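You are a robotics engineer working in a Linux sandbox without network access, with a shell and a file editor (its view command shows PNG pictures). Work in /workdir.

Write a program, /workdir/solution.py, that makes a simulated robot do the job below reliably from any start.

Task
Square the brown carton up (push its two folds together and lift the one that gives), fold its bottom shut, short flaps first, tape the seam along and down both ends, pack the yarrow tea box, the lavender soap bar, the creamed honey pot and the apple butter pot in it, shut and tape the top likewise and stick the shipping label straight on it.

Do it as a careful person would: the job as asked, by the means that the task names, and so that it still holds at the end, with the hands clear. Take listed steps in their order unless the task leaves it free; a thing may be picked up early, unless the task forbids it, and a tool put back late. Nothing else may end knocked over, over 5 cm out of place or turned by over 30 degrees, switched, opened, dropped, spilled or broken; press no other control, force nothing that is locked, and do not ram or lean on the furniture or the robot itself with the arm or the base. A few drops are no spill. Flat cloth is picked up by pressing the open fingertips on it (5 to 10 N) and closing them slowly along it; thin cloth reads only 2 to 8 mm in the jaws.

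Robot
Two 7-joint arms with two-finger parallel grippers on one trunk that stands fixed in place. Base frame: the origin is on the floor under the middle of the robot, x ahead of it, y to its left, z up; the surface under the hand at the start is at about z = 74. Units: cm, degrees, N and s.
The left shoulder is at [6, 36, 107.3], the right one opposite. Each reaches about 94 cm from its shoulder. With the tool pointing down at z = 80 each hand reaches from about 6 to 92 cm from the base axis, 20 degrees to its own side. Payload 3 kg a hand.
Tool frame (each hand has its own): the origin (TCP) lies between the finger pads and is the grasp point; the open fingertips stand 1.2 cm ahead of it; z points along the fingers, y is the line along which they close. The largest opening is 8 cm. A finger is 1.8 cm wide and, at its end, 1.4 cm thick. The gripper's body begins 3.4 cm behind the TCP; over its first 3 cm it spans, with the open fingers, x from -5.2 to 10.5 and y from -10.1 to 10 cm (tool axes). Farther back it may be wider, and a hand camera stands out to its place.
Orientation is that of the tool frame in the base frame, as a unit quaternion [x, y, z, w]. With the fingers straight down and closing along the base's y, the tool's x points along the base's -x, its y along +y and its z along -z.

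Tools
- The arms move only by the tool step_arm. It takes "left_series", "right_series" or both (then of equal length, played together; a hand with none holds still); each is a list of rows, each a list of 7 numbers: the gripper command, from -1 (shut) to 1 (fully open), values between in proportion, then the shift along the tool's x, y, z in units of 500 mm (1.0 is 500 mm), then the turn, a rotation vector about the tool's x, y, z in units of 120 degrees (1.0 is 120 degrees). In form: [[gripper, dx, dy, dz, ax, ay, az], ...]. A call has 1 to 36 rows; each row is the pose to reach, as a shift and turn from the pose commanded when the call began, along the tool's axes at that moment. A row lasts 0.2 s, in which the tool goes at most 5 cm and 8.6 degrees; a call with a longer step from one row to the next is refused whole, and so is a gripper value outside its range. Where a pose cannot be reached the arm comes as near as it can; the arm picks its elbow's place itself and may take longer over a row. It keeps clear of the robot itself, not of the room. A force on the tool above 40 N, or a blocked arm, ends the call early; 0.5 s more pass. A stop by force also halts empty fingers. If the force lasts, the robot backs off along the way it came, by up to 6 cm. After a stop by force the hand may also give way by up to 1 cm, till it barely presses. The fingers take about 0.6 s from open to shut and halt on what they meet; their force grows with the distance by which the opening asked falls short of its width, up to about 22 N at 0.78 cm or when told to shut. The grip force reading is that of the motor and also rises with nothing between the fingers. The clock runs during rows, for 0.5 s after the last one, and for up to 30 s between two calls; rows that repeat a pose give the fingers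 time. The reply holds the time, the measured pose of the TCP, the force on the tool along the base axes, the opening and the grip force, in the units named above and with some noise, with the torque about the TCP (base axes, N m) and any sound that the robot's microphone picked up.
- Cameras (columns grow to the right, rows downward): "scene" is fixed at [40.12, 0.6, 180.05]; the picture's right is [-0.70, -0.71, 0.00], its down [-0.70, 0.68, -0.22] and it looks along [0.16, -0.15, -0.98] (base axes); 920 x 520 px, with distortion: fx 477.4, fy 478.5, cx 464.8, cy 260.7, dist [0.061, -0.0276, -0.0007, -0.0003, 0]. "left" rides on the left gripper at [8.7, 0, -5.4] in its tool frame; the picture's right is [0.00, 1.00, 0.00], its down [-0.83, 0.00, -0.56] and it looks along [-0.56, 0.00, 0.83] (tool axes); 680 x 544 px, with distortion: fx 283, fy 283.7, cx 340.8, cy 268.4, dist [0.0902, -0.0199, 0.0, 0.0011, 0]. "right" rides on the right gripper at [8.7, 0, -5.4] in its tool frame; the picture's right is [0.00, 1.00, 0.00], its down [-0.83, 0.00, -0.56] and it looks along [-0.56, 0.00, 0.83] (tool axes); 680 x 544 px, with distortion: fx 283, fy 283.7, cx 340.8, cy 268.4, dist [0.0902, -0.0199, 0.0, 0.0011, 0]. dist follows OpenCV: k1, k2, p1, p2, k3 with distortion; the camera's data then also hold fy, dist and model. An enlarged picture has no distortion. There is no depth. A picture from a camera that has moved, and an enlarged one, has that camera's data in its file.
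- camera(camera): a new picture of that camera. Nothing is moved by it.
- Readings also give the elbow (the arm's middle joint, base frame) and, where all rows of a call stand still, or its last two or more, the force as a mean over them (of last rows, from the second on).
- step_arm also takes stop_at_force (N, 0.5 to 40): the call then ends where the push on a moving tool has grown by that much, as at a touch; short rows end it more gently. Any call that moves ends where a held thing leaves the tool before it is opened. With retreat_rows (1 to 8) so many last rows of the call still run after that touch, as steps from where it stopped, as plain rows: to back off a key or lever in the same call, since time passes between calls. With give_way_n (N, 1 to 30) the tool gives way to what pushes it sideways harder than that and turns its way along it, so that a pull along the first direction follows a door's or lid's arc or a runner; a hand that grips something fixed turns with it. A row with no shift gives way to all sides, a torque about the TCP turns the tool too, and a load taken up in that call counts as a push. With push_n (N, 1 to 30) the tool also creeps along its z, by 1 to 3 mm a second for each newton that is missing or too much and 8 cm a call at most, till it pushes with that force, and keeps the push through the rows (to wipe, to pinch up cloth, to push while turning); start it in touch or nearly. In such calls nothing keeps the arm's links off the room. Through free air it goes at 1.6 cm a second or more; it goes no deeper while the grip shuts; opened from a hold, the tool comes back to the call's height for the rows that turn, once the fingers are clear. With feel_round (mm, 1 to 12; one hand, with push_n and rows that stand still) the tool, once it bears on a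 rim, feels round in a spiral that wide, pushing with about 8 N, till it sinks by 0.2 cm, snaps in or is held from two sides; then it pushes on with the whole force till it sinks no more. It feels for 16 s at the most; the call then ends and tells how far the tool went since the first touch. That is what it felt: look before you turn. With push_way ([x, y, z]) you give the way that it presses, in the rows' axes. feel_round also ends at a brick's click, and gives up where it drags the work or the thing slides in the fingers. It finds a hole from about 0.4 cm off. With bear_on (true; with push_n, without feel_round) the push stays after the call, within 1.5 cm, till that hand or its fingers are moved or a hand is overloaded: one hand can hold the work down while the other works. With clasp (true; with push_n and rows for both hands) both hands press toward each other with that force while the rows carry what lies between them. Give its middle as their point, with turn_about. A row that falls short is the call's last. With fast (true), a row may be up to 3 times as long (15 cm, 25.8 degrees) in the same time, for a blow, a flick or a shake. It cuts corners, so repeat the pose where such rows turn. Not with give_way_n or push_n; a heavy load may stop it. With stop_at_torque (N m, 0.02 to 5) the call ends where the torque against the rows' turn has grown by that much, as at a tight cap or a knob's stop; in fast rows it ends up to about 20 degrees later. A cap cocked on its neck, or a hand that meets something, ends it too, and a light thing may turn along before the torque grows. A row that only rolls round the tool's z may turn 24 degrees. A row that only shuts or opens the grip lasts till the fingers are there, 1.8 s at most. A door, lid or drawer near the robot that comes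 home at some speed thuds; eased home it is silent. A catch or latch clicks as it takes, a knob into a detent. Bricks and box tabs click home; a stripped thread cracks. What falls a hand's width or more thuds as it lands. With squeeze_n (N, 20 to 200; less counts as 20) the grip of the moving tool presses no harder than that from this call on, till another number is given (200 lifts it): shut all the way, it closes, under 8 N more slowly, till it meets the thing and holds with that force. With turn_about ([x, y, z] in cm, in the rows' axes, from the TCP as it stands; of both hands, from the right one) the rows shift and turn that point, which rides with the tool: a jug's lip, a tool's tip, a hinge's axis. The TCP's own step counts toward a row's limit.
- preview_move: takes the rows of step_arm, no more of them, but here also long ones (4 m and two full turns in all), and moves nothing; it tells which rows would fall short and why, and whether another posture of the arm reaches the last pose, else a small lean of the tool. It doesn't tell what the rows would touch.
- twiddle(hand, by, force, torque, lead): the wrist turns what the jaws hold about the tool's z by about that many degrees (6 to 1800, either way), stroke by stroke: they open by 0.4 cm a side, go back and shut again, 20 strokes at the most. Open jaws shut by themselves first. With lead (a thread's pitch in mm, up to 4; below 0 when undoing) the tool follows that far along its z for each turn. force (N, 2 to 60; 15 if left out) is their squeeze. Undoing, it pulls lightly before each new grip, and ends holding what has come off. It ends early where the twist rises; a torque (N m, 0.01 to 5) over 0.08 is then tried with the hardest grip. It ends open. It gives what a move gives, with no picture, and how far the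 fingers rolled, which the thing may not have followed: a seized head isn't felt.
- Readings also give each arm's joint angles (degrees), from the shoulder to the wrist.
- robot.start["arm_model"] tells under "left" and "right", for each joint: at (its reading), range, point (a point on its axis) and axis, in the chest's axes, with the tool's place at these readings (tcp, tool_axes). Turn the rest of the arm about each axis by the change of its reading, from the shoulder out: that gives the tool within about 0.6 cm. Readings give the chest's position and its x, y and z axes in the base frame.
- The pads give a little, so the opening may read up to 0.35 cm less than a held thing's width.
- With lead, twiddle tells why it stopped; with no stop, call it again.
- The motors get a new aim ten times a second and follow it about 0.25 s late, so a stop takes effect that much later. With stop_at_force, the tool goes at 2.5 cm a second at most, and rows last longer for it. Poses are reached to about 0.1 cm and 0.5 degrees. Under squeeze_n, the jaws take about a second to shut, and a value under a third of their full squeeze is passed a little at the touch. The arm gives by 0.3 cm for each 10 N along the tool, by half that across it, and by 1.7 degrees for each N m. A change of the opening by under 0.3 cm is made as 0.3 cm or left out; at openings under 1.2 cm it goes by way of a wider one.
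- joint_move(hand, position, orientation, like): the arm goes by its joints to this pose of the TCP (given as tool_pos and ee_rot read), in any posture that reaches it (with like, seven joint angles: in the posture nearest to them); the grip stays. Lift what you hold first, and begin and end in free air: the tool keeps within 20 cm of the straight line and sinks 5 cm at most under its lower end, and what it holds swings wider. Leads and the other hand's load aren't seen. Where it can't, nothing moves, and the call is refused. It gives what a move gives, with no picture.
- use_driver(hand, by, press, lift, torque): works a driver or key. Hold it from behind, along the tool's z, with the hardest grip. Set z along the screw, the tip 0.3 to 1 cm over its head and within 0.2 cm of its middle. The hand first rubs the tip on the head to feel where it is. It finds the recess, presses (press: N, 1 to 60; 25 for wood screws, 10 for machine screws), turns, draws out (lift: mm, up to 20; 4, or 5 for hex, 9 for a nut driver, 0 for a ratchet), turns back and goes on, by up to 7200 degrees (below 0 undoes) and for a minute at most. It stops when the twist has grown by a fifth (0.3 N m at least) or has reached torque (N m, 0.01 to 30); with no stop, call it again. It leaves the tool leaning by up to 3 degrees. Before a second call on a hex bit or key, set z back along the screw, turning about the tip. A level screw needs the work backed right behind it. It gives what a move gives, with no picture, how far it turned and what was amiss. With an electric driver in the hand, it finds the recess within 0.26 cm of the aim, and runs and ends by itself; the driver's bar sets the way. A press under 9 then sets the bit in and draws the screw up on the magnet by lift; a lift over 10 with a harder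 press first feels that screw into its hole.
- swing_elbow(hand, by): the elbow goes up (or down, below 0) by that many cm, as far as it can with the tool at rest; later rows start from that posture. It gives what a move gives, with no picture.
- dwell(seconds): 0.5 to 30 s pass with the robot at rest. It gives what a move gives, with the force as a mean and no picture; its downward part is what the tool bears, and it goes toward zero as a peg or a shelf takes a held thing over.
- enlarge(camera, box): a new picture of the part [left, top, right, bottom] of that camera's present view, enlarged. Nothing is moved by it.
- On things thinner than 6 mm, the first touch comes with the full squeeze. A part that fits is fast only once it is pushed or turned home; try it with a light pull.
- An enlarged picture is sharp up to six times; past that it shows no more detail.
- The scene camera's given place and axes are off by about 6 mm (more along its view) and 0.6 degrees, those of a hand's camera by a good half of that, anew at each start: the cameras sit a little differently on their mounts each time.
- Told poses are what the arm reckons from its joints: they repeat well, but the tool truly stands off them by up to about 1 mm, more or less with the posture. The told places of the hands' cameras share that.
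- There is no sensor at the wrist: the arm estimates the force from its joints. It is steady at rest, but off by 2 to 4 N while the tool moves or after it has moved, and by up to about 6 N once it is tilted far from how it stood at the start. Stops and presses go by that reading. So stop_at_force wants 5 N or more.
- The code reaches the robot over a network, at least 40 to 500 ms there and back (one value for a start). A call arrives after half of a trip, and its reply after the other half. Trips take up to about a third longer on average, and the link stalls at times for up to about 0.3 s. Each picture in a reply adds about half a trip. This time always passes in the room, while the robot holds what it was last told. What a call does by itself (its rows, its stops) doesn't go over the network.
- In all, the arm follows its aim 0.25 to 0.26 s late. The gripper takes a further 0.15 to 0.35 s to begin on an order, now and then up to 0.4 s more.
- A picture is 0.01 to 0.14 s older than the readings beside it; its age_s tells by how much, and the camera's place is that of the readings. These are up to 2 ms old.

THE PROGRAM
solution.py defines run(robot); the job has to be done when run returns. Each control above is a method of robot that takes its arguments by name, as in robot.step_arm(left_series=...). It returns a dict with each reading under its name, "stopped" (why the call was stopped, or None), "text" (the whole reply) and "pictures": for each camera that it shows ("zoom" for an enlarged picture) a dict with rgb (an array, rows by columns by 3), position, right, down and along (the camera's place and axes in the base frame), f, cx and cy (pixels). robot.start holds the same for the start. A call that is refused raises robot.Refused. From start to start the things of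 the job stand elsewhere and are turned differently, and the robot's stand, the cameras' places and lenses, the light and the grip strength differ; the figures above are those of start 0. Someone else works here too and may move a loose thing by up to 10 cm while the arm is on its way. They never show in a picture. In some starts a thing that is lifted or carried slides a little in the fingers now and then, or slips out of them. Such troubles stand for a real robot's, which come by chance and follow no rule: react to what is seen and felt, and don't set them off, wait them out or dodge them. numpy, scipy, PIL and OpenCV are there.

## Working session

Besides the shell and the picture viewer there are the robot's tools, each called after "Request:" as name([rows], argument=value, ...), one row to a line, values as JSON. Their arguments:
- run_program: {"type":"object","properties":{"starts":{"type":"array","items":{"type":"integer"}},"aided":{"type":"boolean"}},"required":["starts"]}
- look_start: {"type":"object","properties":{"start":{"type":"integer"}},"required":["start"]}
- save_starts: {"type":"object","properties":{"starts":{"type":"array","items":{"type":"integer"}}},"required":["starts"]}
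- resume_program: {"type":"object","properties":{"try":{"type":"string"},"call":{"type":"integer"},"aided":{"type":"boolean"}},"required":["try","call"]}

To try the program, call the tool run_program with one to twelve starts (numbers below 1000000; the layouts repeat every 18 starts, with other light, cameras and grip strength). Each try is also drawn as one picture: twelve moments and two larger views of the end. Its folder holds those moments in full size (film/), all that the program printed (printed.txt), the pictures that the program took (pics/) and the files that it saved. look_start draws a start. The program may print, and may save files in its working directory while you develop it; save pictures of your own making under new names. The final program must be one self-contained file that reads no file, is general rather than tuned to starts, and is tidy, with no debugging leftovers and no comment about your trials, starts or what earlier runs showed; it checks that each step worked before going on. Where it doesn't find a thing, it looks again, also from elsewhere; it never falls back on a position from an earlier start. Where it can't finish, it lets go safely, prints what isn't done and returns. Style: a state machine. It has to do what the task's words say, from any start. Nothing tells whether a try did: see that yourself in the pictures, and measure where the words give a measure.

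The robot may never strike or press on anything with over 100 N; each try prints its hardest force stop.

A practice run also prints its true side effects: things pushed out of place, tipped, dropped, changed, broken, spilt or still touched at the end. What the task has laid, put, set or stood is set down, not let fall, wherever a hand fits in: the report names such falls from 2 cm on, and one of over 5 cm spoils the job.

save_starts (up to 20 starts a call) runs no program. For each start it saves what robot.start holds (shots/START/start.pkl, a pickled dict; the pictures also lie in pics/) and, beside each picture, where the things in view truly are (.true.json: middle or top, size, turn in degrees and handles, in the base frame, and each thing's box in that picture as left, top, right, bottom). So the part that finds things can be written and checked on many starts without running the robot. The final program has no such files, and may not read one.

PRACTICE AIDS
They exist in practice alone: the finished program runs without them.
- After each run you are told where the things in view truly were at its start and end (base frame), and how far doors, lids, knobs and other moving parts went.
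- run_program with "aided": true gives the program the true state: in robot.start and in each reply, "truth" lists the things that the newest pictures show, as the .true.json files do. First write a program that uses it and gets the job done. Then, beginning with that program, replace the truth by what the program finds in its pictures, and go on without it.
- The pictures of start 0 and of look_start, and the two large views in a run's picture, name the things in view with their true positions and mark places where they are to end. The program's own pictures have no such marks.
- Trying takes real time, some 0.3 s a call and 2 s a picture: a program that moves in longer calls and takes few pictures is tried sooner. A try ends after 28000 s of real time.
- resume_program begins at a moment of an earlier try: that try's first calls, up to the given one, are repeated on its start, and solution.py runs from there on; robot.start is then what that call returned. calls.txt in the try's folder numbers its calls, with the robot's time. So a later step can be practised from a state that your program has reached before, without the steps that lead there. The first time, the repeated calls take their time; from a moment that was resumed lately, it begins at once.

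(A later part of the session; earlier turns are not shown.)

```bash
cd /workdir; cat src/1_base.py src/2_things.py
```

```text
"""Sets up the brown carton, packs it, tapes it shut and labels it, with two arms.

The job is a state machine (class Job). Each state looks at the things it needs, works out the hands'
paths from what it saw, picks arm postures that keep clear of the room, moves, and checks the result.
Lengths are in cm, angles in degrees and forces in N, all in the robot's base frame.
"""
from collections import Counter
from contextlib import contextmanager
from dataclasses import dataclass, replace
from functools import lru_cache
from itertools import product
from typing import NamedTuple

import cv2
import numpy as np
from scipy.optimize import least_squares
from scipy.spatial.transform import Rotation

LEFT, RIGHT = HANDS = ("left", "right")
SIDE = {LEFT: 1, RIGHT: -1}
OTHER = {LEFT: RIGHT, RIGHT: LEFT}
X, Y, Z = np.eye(3)
TABLE = 74.0


class Trouble(Exception):
    """A step did not go as it should."""


class Blocked(Trouble):
    """A thing stands in the room, given as balls, that a move needs."""

    def __init__(self, name, balls):
        super().__init__(f"the {name} is in the way")
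        self.name, self.balls = name, balls


class Moved(Trouble):
    """A thing is no longer where the move was planned for."""


class Lost(Trouble):
    """A thing is not where it ought to be."""


# ------------------------------------------------------------------------------------------ geometry

def sin(degrees):
    return np.sin(np.radians(degrees))


def cos(degrees):
    return np.cos(np.radians(degrees))


def wrap(angle, period=360):
    return (angle + period / 2) % period - period / 2


def unit(v):
    return v / np.linalg.norm(v, axis=-1, keepdims=True)


def heading(yaw):
    return np.array([cos(yaw), sin(yaw), 0.0])


def yaw_of(v):
    return float(np.degrees(np.arctan2(v[1], v[0])))


def turn(axis, degrees):
    return Rotation.from_rotvec(axis * np.radians(degrees)).as_matrix()


def frame(z, x=None, y=None):
    """The axes, as columns, with this z and with x or y as near as can be to the given one."""
    z = unit(z)
    x = np.cross(y, z) if x is None else x - z * (x @ z)
    return np.column_stack([unit(x), np.cross(z, unit(x)), z])


def steps(first, last, size):
    """Even steps of at most this size, both ends included."""
    return np.linspace(first, last, int(np.ceil(abs(last - first) / size)) + 1)


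class Pose(NamedTuple):
    p: np.ndarray
    R: np.ndarray

    @staticmethod
    def placing(tool_point, at, R):
        """The pose with these axes that brings a point of the tool to a place."""
        return Pose(at - R @ tool_point, R)

    def moved(self, shift):
        return Pose(self.p + shift, self.R)

    def raised(self, height):
        return self.moved(height * Z)

    def turn_to(self, other):
        return Rotation.from_matrix(self.R.T @ other.R).as_rotvec(degrees=True)

    def rows_to(self, other, step, swing):
        far, wide = np.linalg.norm(other.p - self.p), np.linalg.norm(self.turn_to(other))
        return max(1, int(np.ceil(max(far / step, wide / swing))))

    def toward(self, other, share):
        swung = Rotation.from_rotvec(self.turn_to(other) * share, degrees=True).as_matrix()
        return Pose(self.p + (other.p - self.p) * share, self.R @ swung)


@lru_cache
def outline(half, round):
    """Points along the edges of a block of this half size, and the way the edge runs at each."""
    if round:
        rim = np.array([heading(yaw) for yaw in steps(0, 360, 40 / half[0])[1:]])
        return np.vstack([rim * half[0] + end * half[2] * Z for end in (1, -1)]), np.vstack([np.cross(Z, rim)] * 2)
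    edges = [(np.roll([along, one * half[i - 2], two * half[i - 1]], i), np.eye(3)[i])
             for i in range(3) if half[i] > 0.6 for one, two in product((1, -1), repeat=2)
             for along in steps(0.4 - half[i], half[i] - 0.4, 0.9)]
    return tuple(map(np.array, zip(*edges)))


class Block(NamedTuple):
    """A cuboid, which may be sheared a little, or a cylinder round its third axis."""
    centre: np.ndarray
    axes: np.ndarray
    half: np.ndarray
    round: bool = False

    @staticmethod
    def standing(place, yaw, size, foot=TABLE, round=False):
        return Block(np.array([place[0], place[1], foot + size[2] / 2]), turn(Z, yaw), np.array(size) / 2, round)

    def edges(self):
        points, ways = outline(tuple(self.half.round(3)), self.round)
        return self.centre + points @ self.axes.T, ways @ self.axes.T

    def distance(self, points):
        """How far the points are outside the block; below zero inside."""
        local = (points - self.centre) @ self.axes
        over = np.abs(local) - self.half
        if self.round:
            over = np.stack([np.hypot(local[..., 0], local[..., 1]) - self.half[0], over[..., 2]], -1)
        return np.linalg.norm(np.maximum(over, 0), axis=-1) + np.minimum(over.max(-1), 0)

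    def hides(self, eye, points):
        """Which of the points lie behind the block, seen from the eye."""
        half = self.half * ([0.85, 0.85, 1] if self.round else 1) - 0.03
        inverse = np.linalg.inv(self.axes)
        start, rays = inverse @ (eye - self.centre), inverse @ (points - eye).T + 1e-9
        one, two = (-half - start)[:, None] / rays, (half - start)[:, None] / rays
        enter, leave = np.minimum(one, two).max(0), np.maximum(one, two).min(0)
        return (enter < leave) & (enter < 1) & (leave > 0)


# -------------------------------------------------------------------------------- shapes of the things

LENGTH, WIDTH, WALL, FLAP, CARD, TAPE = 24.0, 17.0, 10.1, 8.6, 0.35, 4.8
LYING, INVERTED, UPRIGHT = "lying", "bottom up", "upright"


@dataclass(frozen=True)
class Thing:
    x: float
    y: float
    yaw: float
    FITTED, ANGLES = ("x", "y", "yaw"), ()
    PLAIN = 0.5  # the mean merit of its edges in a picture that shows it

    @property
    def place(self):
        return np.array([self.x, self.y, 0.0])

    @property
    def ahead(self):
        return heading(self.yaw)

    @property
    def aside(self):
        return heading(self.yaw + 90)

    def at(self, ahead, aside, z):
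        return self.place + ahead * self.ahead + aside * self.aside + z * Z

    def spots(self, aheads, asides, z):
        return np.array([self.at(ahead, aside, z) for ahead, aside in product(aheads, asides)])

    def shapes(self):
        """The blocks whose edges show in a picture."""
        return self.blocks()

    def edges(self):
        return tuple(map(np.vstack, zip(*(block.edges() for block in self.shapes()))))

    def toward(self, goal, share):
        return replace(self, **{name: getattr(self, name) + share * (getattr(goal, name) - getattr(self, name))
                                for name in ("x", "y", "yaw")})

    def way_to(self, goal, step=1.5, swing=4):
        count = max(np.linalg.norm(goal.place - self.place) / step, abs(goal.yaw - self.yaw) / swing, 1)
        return [self.toward(goal, share) for share in steps(0, 1, 1 / count)]

    def put(self, place, **changes):
        return replace(self, x=place[0], y=place[1], **changes)

    def balls(self, radius=0.0):
        """Balls along its edges."""
        points = self.edges()[0]
        return np.c_[points, np.full(len(points), radius)]

    def is_near(self, other, far, wide, period=180):
        return np.linalg.norm(self.place - other.place) < far and abs(wrap(self.yaw - other.yaw, period)) < wide


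@dataclass(frozen=True)
class Carton(Thing):
    """Lying, its place is the middle of the wall that it lies on, and it heads to the fold that gives.
    Standing, its place is its middle, and it heads along the seam, away from the robot.
    The four upper flaps are at 0 in line with their walls and at 90 when shut."""
    stance: str = LYING
    corner: float = 2.0
    right: float = 0.0
    far: float = 0.0
    left: float = 0.0
    near: float = 0.0
    sealed: bool = False
    PLAIN = 0.33

    @property
    def ANGLES(self):
        return ("corner",) if self.sealed or self.stance == LYING else ("corner", "right", "far", "left", "near")

    def variants(self, name):
        """The carton with one of its angles at each value that it can have."""
        spans = {"corner": (2, 122, 4) if self.stance == LYING else (75, 105, 5), "right": (-78, 60, 6), "left": (-78, 60, 6)}
        return [replace(self, **{name: angle}) for angle in steps(*spans.get(name, (-78, 108, 6)))]

    def lines_up_with(self, site):
        """Whether it stands as near the site as pushes on its long flaps can bring it."""
        return abs((self.place - site.place) @ self.aside) < 3 and abs(self.yaw - site.yaw) < 8

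    def tint(self):
        if self.sealed:
            return "orange", self.spots(steps(-10.5, 10.5, 3), (-1.2, 0), self.lid)
        return "brown", np.array([block.centre for block in self.blocks()])

    @property
    def rim(self):
        return TABLE + WALL + (FLAP if self.stance == INVERTED else 0.2)

    @property
    def lid(self):
        return self.rim + CARD / 2

    def blocks(self):
        if self.sealed:
            body = Block.standing(self.place, self.yaw, (LENGTH + 2 * CARD, WIDTH + 2 * CARD, self.rim - TABLE))
            return [body._replace(axes=np.column_stack([self.ahead, heading(self.yaw + self.corner), Z])),
                    Block.standing(self.place, self.yaw, (LENGTH, TAPE, 0.06), self.lid - 0.06)]
        one, two, up = (self.ahead, Z, -self.aside) if self.stance == LYING else (self.ahead, self.aside, Z)
        long, short = LENGTH * one, WIDTH * (cos(self.corner) * one + sin(self.corner) * two)
        first = self.at(0, 0, TABLE + CARD) if self.stance == LYING else self.at(0, 0, self.rim - WALL / 2) - short / 2
        folds = first - long / 2 + np.array([0 * long, long, long + short, short])
        panels = []
        for i, angle in enumerate((self.right, self.far, self.left, self.near)):
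            span = folds[(i + 1) % 4] - folds[i]
            along, half, high = unit(span), np.linalg.norm(span) / 2, WALL / 2 - CARD * (i % 2)
            out = np.cross(along, up)
            middle = folds[i] + span / 2 + out * CARD / 2
            panels.append(Block(middle, np.column_stack([along, up, out]), np.array([half, WALL / 2, CARD / 2])))
            for end, bend in ((1, angle), (-1, 90 * (self.stance == UPRIGHT))):
                way = end * up * cos(bend) - out * sin(bend)
                face = end * up * sin(bend) + out * cos(bend)
                hinge = middle + end * high * up - out * CARD / 2
                panels.append(Block(hinge + way * FLAP / 2 + face * CARD / 2, np.column_stack([along, way, face]),
                                    np.array([half - 0.35, FLAP / 2, CARD / 2])))
        return panels


class Kind(NamedTuple):
    """One of the goods: its looks, how it is held, and its place in the carton."""
    size: tuple
    colour: str
    depth: float        # of the grasp under its top
    off_centre: float   # of the grasp, toward the hand's camera
    lean: float         # of the hand, which keeps its camera off the carton's wall
    aside: float        # of its place from the carton's middle
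    rests_on: str = ""

    @property
    def round(self):
        return self.size[0] == self.size[1]


TEA, SOAP, HONEY, APPLE = "yarrow tea box", "lavender soap bar", "creamed honey pot", "apple butter pot"
KINDS = {
    TEA: Kind((9.5, 5.2, 3.6), "green", 0.8, 3.0, 15, 3.3),
    SOAP: Kind((8.0, 5.0, 2.6), "purple", 0.7, 2.3, 15, 3.5, TEA),
    HONEY: Kind((5.4, 5.4, 4.1), "yellow", 0.5, 0.0, 19, -5.0),
    APPLE: Kind((5.4, 5.4, 4.1), "red", 0.8, 0.0, 19, -5.0, HONEY),
}
CARTON, GUN, FEEDER, LEAFLET, BENCH = "carton", "tape gun", "label feeder", "leaflet", "bench"


@dataclass(frozen=True)
class Good(Thing):
    name: str
    foot: float = TABLE

    @property
    def kind(self):
        return KINDS[self.name]

    @property
    def FITTED(self):
        return ("x", "y") if self.kind.round else Thing.FITTED

    @property
    def top(self):
        return self.foot + self.kind.size[2]

    def blocks(self):
        return [Block.standing(self.place, self.yaw, self.kind.size, self.foot, self.kind.round)]

    def shapes(self):
        length, width, _ = self.kind.size
        if self.kind.round:
            return [Block.standing(self.place, 0, (length, width, 0.1), self.top - 0.1, True)]
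        return self.blocks() + [Block.standing(self.place, self.yaw, (length, 0.72 * width, 0.1), self.top - 0.05)]

    def tint(self):
        if self.kind.round:
            return self.kind.colour, np.array([self.at(0, 0, self.top) + 2.2 * heading(yaw) for yaw in range(0, 360, 45)])
        return self.kind.colour, self.spots((-3, -1, 1, 3), np.array([-0.44, 0.44]) * self.kind.size[1], self.top)


class HeldGood(Good):
    @property
    def FITTED(self):
        return super().FITTED + ("foot",)


@dataclass(frozen=True)
class Label(Thing):
    """Heads from its barcode end, which hangs over the feeder's edge, to its other end."""
    z: float = TABLE + 7.5
    LENGTH, WIDTH = 11.4, 7.6

    def blocks(self):
        return [Block.standing(self.place, self.yaw, (self.LENGTH, self.WIDTH, 0.1), self.z - 0.1)]

    def tint(self):
        return "white", self.spots((-4.5, -1.5, 1.5, 4.5), (-3.3, 3.3), self.z)


@dataclass(frozen=True)
class Feeder(Label):
    """The feeder with the label on it; its place is the label's."""

    def blocks(self):
        return super().blocks() + [Block.standing(self.at(2.6, 0, 0), self.yaw, (11.8, 12.0, 7.4))]


@dataclass(frozen=True)
class Gun(Thing):
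    """Lies on its side and heads from its handle to its roller."""
    AXIS, PLAIN = TABLE + 2.9, 0.42

    def blocks(self):
        return [Block.standing(self.at(-8.9, -1.7, 0), self.yaw, (13.0, 2.0, 3.0), self.AXIS - 1.5),
                Block.standing(self.at(3.5, 0.85, 0), self.yaw, (10.9, 10.9, 4.8), self.AXIS - 2.4, True),
                Block.standing(self.at(14.0, -4.9, 0), self.yaw, (2.4, 2.4, 5.2), self.AXIS - 2.6, True)]

    def shapes(self):
        return self.blocks() + [Block.standing(self.at(3.5, 0.85, 0), self.yaw, (7.6, 7.6, 0.1), self.AXIS + 2.35, True)]

    def tint(self):
        return "red", np.vstack([self.spots((-14, -11, -8, -5), [-1.7], self.AXIS + 1.5),
                                 self.spots((1.8, 5.2), (-0.9, 2.6), self.AXIS + 2.4)])


@dataclass(frozen=True)
class Leaflet(Thing):
    """Leans back from the middle of its foot, the way it heads."""
    WIDTH, SLOPE, LEAN = 42.0, 30.3, 29.2

    def blocks(self):
        way = cos(self.LEAN) * Z + sin(self.LEAN) * self.ahead
        return [Block(self.at(0, 0, TABLE) + way * self.SLOPE / 2, np.column_stack([self.aside, way, np.cross(self.aside, way)]),
                      np.array([self.WIDTH / 2, self.SLOPE / 2, 0.1]))]

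    def tint(self):
        return "white", self.spots([1.5 * sin(self.LEAN)], steps(-19, 19, 4), TABLE + 1.5 * cos(self.LEAN))


@dataclass(frozen=True)
class Bench(Thing):
    """Its place is the left end of its front edge. The strip at its back holds stores and is kept clear of."""

    def blocks(self):
        return [Block.standing(self.at(30, -50, 0), self.yaw, (200, 300, 20), TABLE - 20.5),
                Block.standing(self.at(70, -50, 0), self.yaw, (30, 300, 18))]
```

```bash
cd /workdir; cat src/3_vision.py
```

```text
# -------------------------------------------------------------------------------------------- vision

BALL_SURFACE = unit(np.array([point for point in product((-1, 0, 1), repeat=3) if any(point)], float))
BINS = 8
COARSE, FINE = 1.1, 0.3


def balanced(rgb, clear):
    """The picture in Lab colours, with the cast and brightness that give its wood and card their usual brown."""
    brown = clear & (rgb[..., 0] > 1.12 * rgb[..., 1]) & (rgb[..., 0] < 1.7 * rgb[..., 1]) & (rgb[..., 1] > 1.12 * rgb[..., 2])
    gain = np.float32([0.57, 0.44, 0.31]) / np.median(rgb[brown], 0) if brown.mean() > 0.05 else 1
    return cv2.cvtColor(np.minimum(cv2.GaussianBlur(rgb, (0, 0), 0.9) * gain, 1), cv2.COLOR_RGB2Lab)


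def colour_masks(lab):
    light, hue, chroma = lab[..., 0], np.degrees(np.arctan2(lab[..., 2], lab[..., 1])), np.hypot(lab[..., 1], lab[..., 2])
    vivid = chroma > 0.5 * (light + 16)
    return {"brown": (hue > 52) & (hue < 92) & (chroma > 7),
            "red": (hue > 10) & (hue < 50) & (chroma > 18),
            "green": (hue > 108) & (hue < 185) & (chroma > 9),
            "purple": (hue > -90) & (hue < 15) & (chroma > 8),
            "white": (light > 57) & (chroma < 19),
            "orange": (hue > 50) & (hue < 90) & vivid,
            "yellow": np.where(light > 57, (chroma < 19) | (hue > 80), (hue > 71) & (hue < 110) & vivid)}


class View:
    """A hand camera's picture without distortion, with its colours, its edges and the parts that the robot covers."""

    def __init__(self, picture, hand, mount, robot_balls):
        self.hand, self.mount = hand, mount
        self.told = Pose(np.array(picture["position"]), np.column_stack([picture[way] for way in ("right", "down", "along")]))
        self.lens = np.array([[picture["f"], 0, picture["cx"]], [0, picture["fy"], picture["cy"]], [0, 0, 1]])
        rgb, inside = (cv2.undistort(image, self.lens, np.array(picture["dist"]))
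                       for image in (picture["rgb"].astype(np.float32) / 255, np.ones(picture["rgb"].shape[:2], np.uint8)))
        for ball in robot_balls:
            pixels, depth = self.project(ball[:3] + 1.15 * ball[3] * BALL_SURFACE)
            if depth.min() > 0.5:
                cv2.fillConvexPoly(inside, cv2.convexHull(pixels.astype(np.int32)), 0)
        self.clear = cv2.erode(inside, np.ones((9, 9)), borderValue=0) > 0
        self.lab = balanced(rgb, self.clear)
        self.colours = colour_masks(self.lab)
        across, down = (cv2.Sobel(self.lab, -1, *way) * np.float32([1, 1.5, 1.5]) / 8 for way in ((1, 0), (0, 1)))
        self.tensor = np.dstack([(a * b).sum(2) * self.clear for a, b in ((across, across), (across, down), (down, down))])
        edges = [self.merit(self.strength(self.tensor, np.float32(heading(180 * i / BINS)))) for i in range(BINS)]
        self.near_edges = {grain: np.array([cv2.GaussianBlur(cv2.dilate(image, np.ones((size, size))), (0, 0), size / 4) for image in edges])
                           for grain, size in ((COARSE, 7), (FINE, 3))}

    @property
    def camera(self):
        return Pose(self.told.p + self.told.R @ self.mount[:3], self.told.R @ Rotation.from_rotvec(self.mount[3:], degrees=True).as_matrix())

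    def project(self, points):
        camera = self.camera
        seen = ((points - camera.p).reshape(-1, 3) @ (camera.R @ self.lens.T)).reshape(points.shape)
        return seen[..., :2] / np.maximum(seen[..., 2:], 0.1), seen[..., 2]

    def on_level(self, pixels, z):
        rays = np.c_[pixels, np.ones(len(pixels))] @ np.linalg.inv(self.lens).T @ self.camera.R.T
        return self.camera.p + rays * (z - self.camera.p[2]) / np.minimum(rays[:, 2:], -0.05)

    def index(self, pixels):
        return tuple(np.clip(pixels[..., i] + 0.5, 0, size - 1).astype(int) for i, size in zip((1, 0), self.clear.shape))

    def sees(self, points, blocks):
        seen, eye = self.clear[self.index(self.project(points)[0])], self.camera.p
        for block in blocks:
            seen[seen] = ~block.hides(eye, points[seen])
        return seen

    def across(self, points, ways):
        """The pixels of the points of an edge, the way across the edge there, and the pixels to a cm."""
        pixels, depth = self.project(points)
        along = self.project(points + 0.1 * ways)[0] - pixels + 1e-9
        return pixels, unit(along[..., ::-1] * [1, -1]), self.lens[0, 0] / np.maximum(depth, 0.1)

    @staticmethod
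    def strength(tensor, normal):
        """How sharply the colour changes across this way, less what it changes along it."""
        a, b = normal[..., 0], normal[..., 1]
        across = tensor[..., 0] * a * a + 2 * tensor[..., 1] * a * b + tensor[..., 2] * b * b
        return np.sqrt(np.maximum(across - 4 * (tensor[..., 0] + tensor[..., 2] - across), 0))

    @staticmethod
    def merit(strength):
        return np.clip((strength - 0.5) / (strength + 1.0) * 1.3, 0, 1)

    def nearest_edges(self, points, ways, reach):
        """For each point, the best edge of the picture within reach: its pixel, the way across it and its merit."""
        pixels, normals, scale = self.across(points, ways)
        shares = np.linspace(-1, 1, 21)
        line = (pixels[:, None] + shares[:, None] * (normals * (reach * scale + 1)[:, None])[:, None]).astype(np.float32)
        strength = self.strength(cv2.remap(self.tensor, line, None, cv2.INTER_LINEAR), normals[:, None])
        peak = (strength[:, 1:-1] >= strength[:, :-2]) & (strength[:, 1:-1] > strength[:, 2:])
        merit = self.merit(strength[:, 1:-1]) * peak * (1 - 0.7 * shares[1:-1] ** 2)
        return line[np.arange(len(line)), merit.argmax(1) + 1], normals, merit.max(1)

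    def shows(self, colour, points, spread, blocks):
        """Which of the points are in sight and have this colour within so many pixels."""
        shown = cv2.dilate(np.uint8(self.colours[colour] & self.clear), np.ones((spread, spread)))[self.index(self.project(points)[0])] > 0
        shown[shown] = self.sees(points[shown], blocks)
        return shown


def matches(thing, views, others, reach):
    """For each view that shows the thing: which of its edge points are in sight, and the picture's edges near them."""
    points, ways = thing.edges()
    for view in views:
        seen = view.sees(points, thing.shapes() + others)
        if seen.any():
            yield view, seen, *view.nearest_edges(points[seen], ways[seen], reach)


def merits(thing, views, others, reach=0.15):
    return np.concatenate([[], *(match[-1] for match in matches(thing, views, others, reach))])


def support(thing, views, others, reach=0.15):
    return (merits(thing, views, others, reach) - 0.25).sum()


def refine(things, views, others, reaches=(0.6, 0.3, 0.15), mounts=()):
    """Moves the things, and the cameras on the given mounts, until their edges lie on the pictures' edges."""
    for reach in reaches:
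        found = [list(matches(thing, views, others + [block for other in things if other is not thing for block in other.shapes()], reach))
                 for thing in things]
        start = np.array(mounts)

        def changed(change):
            values = iter(change)
            for mount, was in zip(mounts, start):
                mount[:] = was + [next(values) for _ in was]
            return [replace(thing, **{name: getattr(thing, name) + next(values) * (1 if name in ("x", "y", "foot") else 6)
                                      for name in thing.FITTED + thing.ANGLES}) for thing in things]

        def misses(change):
            parts = [change, 3 * (start.ravel() + change[:start.size])]
            for thing, own in zip(changed(change), found):
                points = thing.edges()[0]
                parts += [((view.project(points[seen])[0] - pixels) * normals).sum(1) * merit for view, seen, pixels, normals, merit in own]
            return np.concatenate(parts)

        count = start.size + sum(len(thing.FITTED + thing.ANGLES) for thing in things)
        things = changed(least_squares(misses, np.zeros(count), loss="soft_l1", f_scale=0.3 + 2 * reach, max_nfev=4).x)
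    return things


def candidates(guess, views, others, far, wide, grain):
    """The places and turns, within these bounds of the guess, where the thing's colour and edges agree best with
    the views, as (score, thing), best first."""
    grid = guess.place + [(x, y, 0) for x, y in product(steps(-far[0], far[0], grain), steps(-far[1], far[1], grain))]
    (points, ways), (colour, spots), shapes = guess.edges(), guess.tint(), guess.shapes()
    in_sight = [np.flatnonzero(~np.any([block.hides(view.camera.p, points) for block in shapes], 0)) for view in views]
    ranked = []
    for yaw in steps(-wide, wide, 70 * grain / np.linalg.norm((points - guess.place)[:, :2], axis=1).max()):
        R = turn(Z, yaw)
        probes = grid[:, None] + (spots - guess.place) @ R.T
        places = grid[np.max([view.shows(colour, probes, 7, others) for view in views], 0).mean(1) > 0.5]
        score = np.zeros(len(places))
        for view, seen in zip(views, in_sight):
            some = seen[::1 + len(seen) // 70]
            pixels, normals, _ = view.across(places[:, None] + (points[some] - guess.place) @ R.T, ways[some] @ R.T)
            bins = np.rint(np.arctan2(normals[..., 1], normals[..., 0]) / np.pi * BINS).astype(int) % BINS
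            rows, columns = view.index(pixels)
            score += ((view.near_edges[grain][bins, rows, columns] - 0.3) * view.clear[rows, columns]).mean(1)
        ranked += [(score[i], replace(guess, x=places[i, 0], y=places[i, 1], yaw=guess.yaw + yaw)) for i in np.argsort(-score)[:50]]
    return sorted(ranked, key=lambda entry: -entry[0])


def distinct(ranked, count):
    best = []
    for _, thing in ranked:
        if len(best) < count and not any(thing.is_near(other, 1.6, 15, 360) for other in best):
            best.append(thing)
    return best


def is_in_sight(thing, views, others):
    """Whether a view from near by would show all of the thing."""
    spots = thing.tint()[1]
    return any(view.sees(spots, others).all() and view.project(spots)[1].max() < 45 for view in views)


def is_there(thing, views, others, reach=0.15):
    """Whether enough of the thing is in sight, with its colour and its edges."""
    colour, spots = thing.tint()
    tinted = np.max([view.shows(colour, spots, 3, others) for view in views], 0)
    merit = merits(thing, views, others, reach)
    return tinted.mean() > 0.45 and len(merit) >= 12 and merit.mean() > thing.PLAIN


def settle(thing, views, others, angles):
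    """Fits the thing, from the best value of each of the named angles on; one that does not show stays as it is."""
    for name in angles:
        thing = max([thing, *thing.variants(name)], key=lambda variant: support(variant, views, others, 0.5)
                    - min(0.5 * abs(getattr(variant, name) - getattr(thing, name)), 8))
    return refine([thing], views, others)[0]


def locate(guess, views, others, far=(12, 12), wide=30, reach=0.15, angles=()):
    """The thing as the views show it, or None."""
    wide *= "yaw" in guess.FITTED
    rough = distinct(candidates(guess, views, others, far, wide, COARSE), 12)
    close = [entry for start in rough for entry in candidates(start, views, others, (0.9, 0.9), min(wide, 8), FINE)[:1]]
    fits = [settle(start, views, others, angles) for start in [guess] + distinct(sorted(close, key=lambda entry: -entry[0]), 3)]
    fits = [fit for fit in fits if is_there(fit, views, others, reach)]
    return max(fits, key=lambda fit: support(fit, views, others, reach), default=None)


def tape_shows(carton, views):
    """Whether tape lies along the carton's seam and runs down both of its ends."""
    seam = carton.spots(steps(-11, 11, 2), [0], carton.lid)
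    ends = [np.array([carton.at(end * (LENGTH / 2 + CARD), 0, carton.lid - down) for down in (1, 2, 3)]) for end in (1, -1)]
    return all(np.max([view.shows("orange", spots, 3, carton.blocks()) for view in views], 0).mean() > 0.9 for spots in (seam, *ends))


def find_bench(views):
    """The bench, from the red strip along its front edge."""
    pieces = []
    for view in views:
        labels = cv2.connectedComponents((view.colours["red"] & view.clear).astype(np.uint8))[1]
        for label in np.flatnonzero(np.bincount(labels.ravel())[1:] > 300) + 1:
            pieces.append(view.on_level(np.argwhere(labels == label)[:, ::-1], TABLE))
    pieces = [points for points in pieces if np.ptp(points[:, 1]) > 8 * np.std(points[:, 0]) + 3]
    if not pieces:
        return None
    line = np.median(max(pieces, key=lambda points: np.ptp(points[:, 1]))[:, 0])
    points = np.vstack(pieces)
    points = points[np.abs(points[:, 0] - line) < 2]
    return Bench(line - 1.3, np.percentile(points[:, 1], 99.8), 0)


def shapes_of(things, but=()):
    return [block for name, thing in things.items() if name not in (BENCH, *but) for block in thing.shapes()]


def search_bench(name, bench, views, others, reach=0.15):
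    """Looks for a thing all over the bench."""
    x, y = bench.x + 28, -20
    if name in KINDS:
        return locate(Good(x, y, 0, name), views, others, (27, 65), 90, reach)
    guess, far, wide = {LEAFLET: (Leaflet(x + 14, y, 0), (16, 35), 35), GUN: (Gun(x, y, 0), (26, 65), 180),
                        FEEDER: (Feeder(x + 8, y, 0), (20, 65), 90), CARTON: (Carton(x - 4, y, -90), (16, 30), 45)}[name]
    return locate(guess, views, others, far, wide, reach)


def survey(views, mounts):
    """Finds the things on the bench, and with their help how the cameras sit on their mounts."""
    things = {}
    for reach in (0.6, 0.15):
        bench, guesses, things = find_bench(views), things, {}
        if bench is None:
            return {}
        for name in (LEAFLET, GUN, FEEDER, TEA, SOAP, APPLE, HONEY, CARTON):
            others = shapes_of(things)
            thing = (name in guesses and locate(guesses[name], views, others, (2, 2), 10)) or search_bench(name, bench, views, others, reach)
            if thing:
                things[name] = thing
        things = dict(zip(things, refine(list(things.values()), views, [], (0.9, 0.6, 0.4, 0.25, 0.15), list(mounts.values()))))
    return {**things, BENCH: bench}
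```

```bash
cd /workdir; cat src/4_arms.py
```

```text
# ---------------------------------------------------------------------------------------------- arms

TIP = np.array([0, 0, 1.2])
OPEN, SHUT = 8.0, 0.0

# Balls (x, y, z, radius) in the tool's frame that cover the gripper's body and camera, and the link behind it.
HAND_BALLS = np.array([(0, y, -5.3, 1.9) for y in np.linspace(-8.3, 8.3, 9)]
                      + [(0, y, -8.0, 3.0) for y in np.linspace(-7, 7, 5)]
                      + [(-3.6, 0, -6.5, 2.2), (9.3, 0, -6.8, 2.1), (5.5, 0, -8.2, 1.8)]
                      + [(0, 0, -13, 4.6), (0, 0, -17.5, 5.0), (0, 0, -22, 5.0)])
LINK_RADII = np.array([8, 7, 6.5, 6.5, 6.5, 6.5, 6.5, 6.5, 6, 6, 6, 6.5, 6, 6])


def hand_balls(opening, load=()):
    fingers = [(0, side * (opening / 2 + out), z, radius)
               for side in (1, -1) for out, z, radius in ((0.7, 0.3, 0.9), (1.0, -1.2, 1.1), (1.4, -2.6, 1.4))]
    return np.vstack([HAND_BALLS, fingers, *load])


def carried(balls, p, R):
    """Balls of the tool's frame in the base frame, for each of the poses."""
    centres = p[..., None, :] + balls[:, :3] @ np.swapaxes(R, -1, -2)
    return np.concatenate([centres, np.broadcast_to(balls[:, 3:], centres.shape[:-1] + (1,))], -1)


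def room(balls, blocks):
    """The least gap between each set of balls and the blocks."""
    gaps = [(block.distance(balls[..., :3]) - balls[..., 3]).min(-1) for block in blocks]
    return np.min(gaps, 0) if gaps else np.full(balls.shape[:-2], 99.0)


def gap(one, two):
    """The least gap between sets of balls."""
    a, b = one[..., :3], two[..., :3]
    square = (a * a).sum(-1)[..., :, None] + (b * b).sum(-1)[..., None, :] - 2 * a @ np.swapaxes(b, -1, -2)
    return (np.sqrt(np.maximum(square, 0)) - one[..., :, None, 3] - two[..., None, :, 3]).min((-1, -2))


class Arm:
    """The kinematics of one arm. Postures are joint angles in radians, and come in batches."""
    NATURAL = np.radians([0, 15, 0, 110, 0, 55, -45])
    STRETCHED = np.radians(40)

    def __init__(self, model, chest, chest_axes):
        self.at = np.radians(model["at"])
        self.low, self.high = np.radians(model["range"]).T
        self.low[3] = max(self.low[3], self.STRETCHED)
        self.points = np.array(model["point"]) @ chest_axes + chest
        self.axes = unit(np.array(model["axis"]) @ chest_axes)
        self.tool = Pose(np.array(model["tcp"]) @ chest_axes + chest, (np.array(model["tool_axes"]) @ chest_axes).T)
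        self.cross = np.array([np.cross(np.eye(3), axis) for axis in self.axes])

    def forward(self, q):
        """The tool's place and axes, and a point on each joint's axis with that axis."""
        R, t = np.broadcast_to(np.eye(3), q.shape[:-1] + (3, 3)), 0
        points, axes = [], []
        for i, K in enumerate(self.cross):
            points.append(R @ self.points[i] + t)
            axes.append(R @ self.axes[i])
            angle = (q[..., i] - self.at[i])[..., None, None]
            R = R @ (np.eye(3) + np.sin(angle) * K + (1 - np.cos(angle)) * (K @ K))
            t = points[i] - R @ self.points[i]
        return R @ self.tool.p + t, R @ self.tool.R, np.stack(points, -2), np.stack(axes, -2)

    def pose(self, q):
        return Pose(*self.forward(q)[:2])

    def solve(self, pose, q, rounds):
        """Moves each posture to the pose by the least turn of its joints, as the robot does; tells which got there."""
        for done in range(rounds + 1):
            p, R, points, axes = self.forward(q)
            miss = np.hstack([(pose.p - p) / 30, Rotation.from_matrix(pose.R @ np.swapaxes(R, 1, 2)).as_rotvec()])
            size = np.linalg.norm(miss, axis=1)
            if done == rounds or size.max() < 1e-3:
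                return q, size < 4e-3
            lever = np.concatenate([np.cross(axes, p[:, None] - points) / 30, axes], 2)
            change = (lever @ np.linalg.solve(np.swapaxes(lever, 1, 2) @ lever + 1e-3 * np.eye(6), miss[..., None]))[..., 0]
            change *= np.minimum(1, 0.4 / (np.abs(change).max(1, keepdims=True) + 1e-9))
            q = np.clip(q + change, self.low + 0.04, self.high - 0.04)

    def postures(self, pose, now):
        """A spread of postures that reach the pose."""
        spread = np.random.default_rng(0).normal(size=(90, 7)) * [0.8, 0.4, 0.8, 0.3, 0.8, 0.6, 1.6]
        q, there = self.solve(pose, np.clip(np.vstack([now, self.NATURAL + spread]), self.low, self.high), 25)
        distinct = []
        for posture in q[there]:
            if all(np.abs(posture - other).max() > 0.2 for other in distinct):
                distinct.append(posture)
        return np.reshape(distinct, (-1, 7))

    def follow(self, poses, q):
        """The courses of the postures that can follow the poses to the end."""
        course = q[:, None]
        for pose in poses:
            if len(course):
                q, there = self.solve(pose, course[:, -1], 5)
                course = np.concatenate([course, q[:, None]], 1)[there]
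        return course[:, 1:]

    def margin(self, q):
        return np.degrees(np.minimum(q - self.low, self.high - q).min(-1))

    def balls(self, q, hand):
        """The balls that cover the arm's links, and those of the hand."""
        p, R, points, axes = self.forward(q)
        shoulder, upper, elbow, wrist = (points[..., i, :] for i in (0, 2, 3, 5))
        forearm = axes[..., 4, :] * np.sign((axes[..., 4, :] * (wrist - elbow)).sum(-1, keepdims=True))
        centres = np.stack([shoulder - 14 * Z, shoulder, *(shoulder + share * (upper - shoulder) for share in (0.28, 0.55, 0.82)),
                            elbow - 4 * axes[..., 3, :], elbow + 4 * axes[..., 3, :],
                            *(wrist - back * forearm for back in (30, 23, 16, 9, 2)),
                            wrist - 5 * axes[..., 5, :], wrist + 5 * axes[..., 5, :]], -2)
        links = np.concatenate([centres, np.broadcast_to(LINK_RADII[:, None], centres.shape[:-1] + (1,))], -1)
        return links, carried(hand, p, R)


@dataclass
class Leg:
    """A stretch of a move: the poses for each hand that takes part, the pace in cm a row, a wait at its end,
    the pace in degrees a row, and balls that cover what the right hand holds."""
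    poses: dict
    step: float = 4.5
    wait: float = 0.0
    swing: float = 8.0
    load: tuple = ()


def both(poses_of, *pace):
    return Leg({hand: list(poses_of(hand)) for hand in HANDS}, *pace)


def rows_of(start, leg, step, swing):
    """The leg's poses, filled in so that the hands keep time with each other."""
    rows, last = {hand: [] for hand in leg.poses}, start
    for poses in zip(*leg.poses.values()):
        goal = dict(zip(leg.poses, poses))
        count = max(last[hand].rows_to(goal[hand], step, swing) for hand in goal)
        for hand in goal:
            rows[hand] += [last[hand].toward(goal[hand], (k + 1) / count) for k in range(count)]
        last = goal
    return rows


def paths_of(legs, step):
    """The poses of the hands through all the legs; a hand waits where a leg leaves it out."""
    last = {hand: poses[0] for leg in legs[::-1] for hand, poses in leg.poses.items()}
    paths = {hand: [] for hand in last}
    for leg in legs:
        rows = rows_of(last, leg, step, 2.4 * step)
        for hand in paths:
            paths[hand] += rows.get(hand, [last[hand]] * len(next(iter(rows.values()))))
            last[hand] = paths[hand][-1]
    return paths


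def swept(legs, opening):
    """The balls that cover the grippers and their loads all along the legs."""
    last, balls = {hand: poses[0] for leg in legs[::-1] for hand, poses in leg.poses.items()}, []
    for leg in legs:
        for hand, poses in rows_of(last, leg, 2.5, 6).items():
            last[hand] = poses[-1]
            balls += [carried(hand_balls(opening, leg.load * (hand == RIGHT)), *map(np.array, zip(*poses))).reshape(-1, 4)]
    return np.vstack(balls)


class Plan(NamedTuple):
    cost: float
    courses: dict
    clearance: float
    margin: float


class Rig:
    """Moves the arms and keeps them clear of each other and of the things in the room."""

    def __init__(self, robot, things):
        self.robot, self.things, self.reading = robot, things, robot.start
        chest, axes = np.array(self.reading["chest position"]), np.array(self.reading["chest axes"])
        self.arms = {hand: Arm(self.reading["arm_model"][hand], chest, axes) for hand in HANDS}
        self.aim = {hand: self.pose(hand) for hand in HANDS}
        self.opening = {hand: OPEN for hand in HANDS}
        self.load, self.held = dict.fromkeys(HANDS, ()), {}
        self.sounds, self.trail = "", []

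    def pose(self, hand):
        return Pose(np.array(self.reading[hand + "_tool_pos"]), Rotation.from_quat(self.reading[hand + "_ee_rot"]).as_matrix())

    def posture(self, hand):
        return np.radians(self.reading[hand + "_joint angles"])

    def force(self, hand):
        return np.array(self.reading[hand + "_ft_force"])

    def give(self, hand, point):
        """How far a point of the tool is pushed off its aim."""
        pose, aim = self.pose(hand), self.aim[hand]
        return pose.p - aim.p + (pose.R - aim.R) @ point

    def width(self, hand):
        return self.reading[hand + "_width"]

    def balls(self, hand, q=None):
        return self.arms[hand].balls(self.posture(hand) if q is None else q, hand_balls(self.width(hand), self.load[hand]))

    def things_with(self, carton):
        return {**self.things, CARTON: carton} if carton else self.things

    def blocks(self, carton=None):
        return [block for thing in self.things_with(carton).values() for block in thing.blocks()]

    # ---- planning

    def check(self, legs, opening, touching, carton=None):
        """Makes sure that the grippers meet nothing besides the things that they are meant to touch."""
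        balls = swept(legs, opening)
        for name, thing in sorted(self.things_with(carton).items(), key=lambda entry: entry[0] in KINDS):
            if name not in touching and room(balls, thing.blocks()) < 0.15:
                raise Blocked(name, balls)

    def plan(self, legs, opening, touching, carton=None):
        """Picks the postures in which to begin the legs, with the carton as it is or as given. An arm that takes no part rests."""
        self.check(legs, opening, touching, carton)
        paths = paths_of(legs, 5)
        hands = list(paths)
        options, blocks = {}, self.blocks(carton)
        for hand in hands:
            arm, now = self.arms[hand], self.posture(hand)
            courses = arm.follow(paths[hand], arm.postures(paths[hand][0], now))
            if not len(courses):
                raise Trouble(f"the {hand} arm does not reach")
            links, gripper = arm.balls(courses[:, ::2], hand_balls(opening, self.load[hand]))
            clear = room(links[..., 2:, :], blocks).min(1)
            cost = (self.crowding(clear) + np.maximum(0, 20 - arm.margin(courses).min(1)) ** 2 / 30
                    + 0.4 * np.linalg.norm(courses[:, 0] - now, axis=1) + 0.4 * np.abs(np.diff(courses, axis=1)).max(2).sum(1))
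            best = np.argsort(cost)[:14]
            options[hand] = courses[best], np.concatenate([links, gripper], -2)[best], cost[best], clear[best]
        for hand in set(HANDS) - set(hands):
            still = np.concatenate(self.balls(hand, self.rest_posture(hand)), -2)[None, None]
            options[hand] = [None], still, np.zeros(1), np.full(1, 99.0)
        (_, left, left_cost, left_clear), (_, right, right_cost, right_clear) = options[LEFT], options[RIGHT]
        apart = np.array([gap(one, right).min(1) for one in left])
        cost = left_cost[:, None] + right_cost + self.crowding(apart)
        i, j = np.unravel_index(cost.argmin(), cost.shape)
        clearance = min(apart[i, j], left_clear[i], right_clear[j])
        if clearance < 0.3:
            raise Trouble("the arms have no room")
        courses = {hand: options[hand][0][k] for hand, k in zip(HANDS, (i, j)) if hand in hands}
        return Plan(cost[i, j], courses, clearance, min(self.arms[hand].margin(courses[hand]).min() for hand in hands))

    @staticmethod
    def crowding(clearance):
        return np.maximum(0, 6 - clearance) ** 2 / 2 + 100 * (clearance < 0.3)

    def route(self, hand, goal):
        """Postures that lead to the goal through free air, or None."""
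        arm, now, blocks = self.arms[hand], self.posture(hand), self.blocks()
        other = np.concatenate(self.balls(OTHER[hand]))

        def clearance(q):
            links, gripper = self.balls(hand, q)
            return np.min([room(links[..., 2:, :], blocks), room(gripper, blocks),
                           gap(np.concatenate([links, gripper], -2), other), gap(gripper, links[..., :5, :])], 0)

        def raised(q):
            return arm.solve(arm.pose(q).raised(8), q[None], 10)[0][0]

        share = np.linspace(0, 1, 13)[:, None]
        wanted = min(3.0, *(clearance(np.array([now, goal])) - 0.3))
        noise = np.random.default_rng(0).normal(size=(60, 7)) * np.linspace(0.1, 0.7, 60)[:, None]
        middles = np.clip((now + goal) / 2 + noise, arm.low + 0.15, arm.high - 0.15)
        routes = [[now, goal], [now, raised(now), raised(goal), goal]] + [[now, middle, goal] for middle in middles]
        routes += [[now, raised(now), middle, raised(goal), goal] for middle in middles]
        for route in routes:
            if clearance(np.vstack([a + share * (b - a) for a, b in zip(route, route[1:])])).min() >= wanted:
                return route
        return None

    # ---- moving

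    def call(self, control, **arguments):
        try:
            self.reading = control(**arguments)
        except self.robot.Refused as refusal:
            raise Trouble(f"a move was refused: {refusal}")
        self.sounds += " ".join(line for line in self.reading["text"].splitlines() if "heard" in line)
        if "left the tool" in str(self.reading["stopped"]) or any(self.width(hand) < width - 0.8 for hand, width in self.held.items()):
            self.aim = {hand: self.pose(hand) for hand in HANDS}
            self.trail, self.load, self.held = [], dict.fromkeys(HANDS, ()), {}
            raise Lost("a thing has slipped out of the fingers")

    def play(self, rows, **options):
        """Plays the rows, and tells why they were stopped, if they were."""
        for first in range(0, len(next(iter(rows.values()))), 36):
            part, series = {hand: [self.aim[hand]] + poses[first:first + 36] for hand, poses in rows.items()}, {}
            for hand, (aim, *poses) in part.items():
                series[hand + "_series"] = [np.r_[self.opening[hand] / 4 - 1, (pose.p - aim.p) @ aim.R / 50,
                                                  aim.turn_to(pose) / 120].tolist() for pose in poses]
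            self.call(self.robot.step_arm, **series, **options)
            stopped = self.reading["stopped"] or ("out of reach" if "out of reach" in self.reading["text"] else None)
            self.aim.update({hand: self.pose(hand) if stopped else poses[-1] for hand, poses in part.items()})
            if stopped:
                done = np.argmin(sum(np.array([self.aim[hand].rows_to(pose, 0.1, 0.5) for pose in poses]) for hand, poses in part.items()))
                part = {hand: poses[:max(done, 1)] for hand, poses in part.items()}
            self.trail.append((part, dict(self.opening)))
            if stopped:
                return stopped
        return None

    def perform(self, *legs, **options):
        """Plays the legs, which are all for the same hands, in as few calls as their waits allow."""
        rows, start = {}, dict(self.aim)
        for leg in legs:
            for hand, poses in rows_of(start, leg, leg.step, leg.swing).items():
                rows[hand] = rows.get(hand, []) + poses
                start[hand] = poses[-1]
            if leg.wait or leg is legs[-1]:
                stopped, rows = self.play(rows, **options), {}
                if stopped:
                    raise Trouble(f"the arm stopped: {stopped}")
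            if leg.wait:
                self.call(self.robot.dwell, seconds=leg.wait)

    def feel(self, leg, force):
        """Plays a leg until it ends or the hand meets this force; tells whether it did."""
        return self.play(rows_of(self.aim, leg, leg.step, leg.swing), stop_at_force=force) is not None

    def creep(self, hand, step, bears):
        """Moves the hand on step by step until `bears` says that it is enough, and gives the shift."""
        start = self.aim[hand].p
        for _ in range(10):
            if bears():
                return self.aim[hand].p - start
            self.perform(Leg({hand: [self.aim[hand].moved(step)] * 3}))
        raise Trouble("the hand meets nothing")

    def grip(self, openings, **options):
        changed = {hand: opening for hand, opening in openings.items() if options or opening != self.opening[hand]}
        self.opening.update(changed)
        for hand in (hand for hand in changed if changed[hand] > SHUT):
            self.load[hand], _ = (), self.held.pop(hand, None)
        if changed:
            self.play({hand: [self.aim[hand]] * 4 for hand in changed}, **options)

    def back_out(self):
        """Takes the hands back the way they came, and lets go of things where they were taken."""
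        try:
            for rows, openings in self.trail[::-1]:
                self.grip(openings)
                self.perform(Leg({hand: poses[::-1] for hand, poses in rows.items()}))
        finally:
            self.trail = []

    def come_free(self):
        """Backs out, sets down whatever a hand still holds, and opens the hands in free air."""
        self.back_out()
        for hand, width in dict(self.held).items():
            self.feel(Leg({hand: [self.aim[hand].raised(TABLE + 2 - self.aim[hand].p[2])]}, 0.5), 10)
            self.grip({hand: min(width + 2, OPEN)})
        for hand in HANDS:
            if room(self.balls(hand)[1], self.blocks()) < 3:
                self.play(rows_of(self.aim, Leg({hand: [self.aim[hand].raised(10)]}), 2, 8))
        self.grip(dict.fromkeys(HANDS, OPEN))
        self.trail = []

    def swing(self, hand, route):
        """Follows a route by joint moves, in pieces so short that the tool neither strays nor sinks far in one."""
        arm = self.arms[hand]
        for start, end in zip(route, route[1:]):
            places = arm.forward(np.linspace(start, end, 9))[0]
            stray = np.linalg.norm(places - np.linspace(places[0], places[-1], 9), axis=1).max()
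            if stray > 12 or places[:, 2].min() < min(places[[0, -1], 2]) - 2.5 or np.abs(end - start).max() > 2:
                self.swing(hand, [start, (start + end) / 2, end])
            elif np.abs(end - start).max() > 0.05:
                pose = arm.pose(end)
                self.call(self.robot.joint_move, hand=hand, position=pose.p.tolist(), like=np.degrees(end).tolist(),
                          orientation=Rotation.from_matrix(pose.R).as_quat().tolist())
                self.aim[hand] = self.pose(hand)
                if self.reading["stopped"]:
                    raise Trouble(f"the arm stopped: {self.reading['stopped']}")

    def natural(self, hand, pose):
        return self.arms[hand].solve(pose, Arm.NATURAL[None], 40)[0][0]

    def rest_posture(self, hand):
        """High beside the work, with the camera on it."""
        pose = Pose(np.array([54, 36 * SIDE[hand] - 16, 113]), frame(-Z, x=-heading(-75 * SIDE[hand])))
        return self.natural(hand, pose)

    def rest(self):
        self.bring({hand: self.rest_posture(hand) for hand in HANDS})

    def begin(self, plan):
        self.bring({hand: plan.courses[hand][0] if hand in plan.courses else self.rest_posture(hand) for hand in HANDS})

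    def bring(self, goals):
        """Brings the arms into these postures; where they are in each other's way, one steps aside."""
        self.trail = []
        for _ in range(3):
            for hand in list(goals):
                fits = all(gap(np.concatenate(self.balls(hand, goals[hand])), np.concatenate(self.balls(other))) > 3
                           for other in goals if other != hand)
                route = self.route(hand, goals[hand]) if fits else None
                if route:
                    self.swing(hand, route)
                    del goals[hand]
            if not goals:
                return
            for hand in goals:
                self.swing(hand, self.route(hand, self.rest_posture(hand)) or [])
        raise Trouble("the arms find no free way")
```

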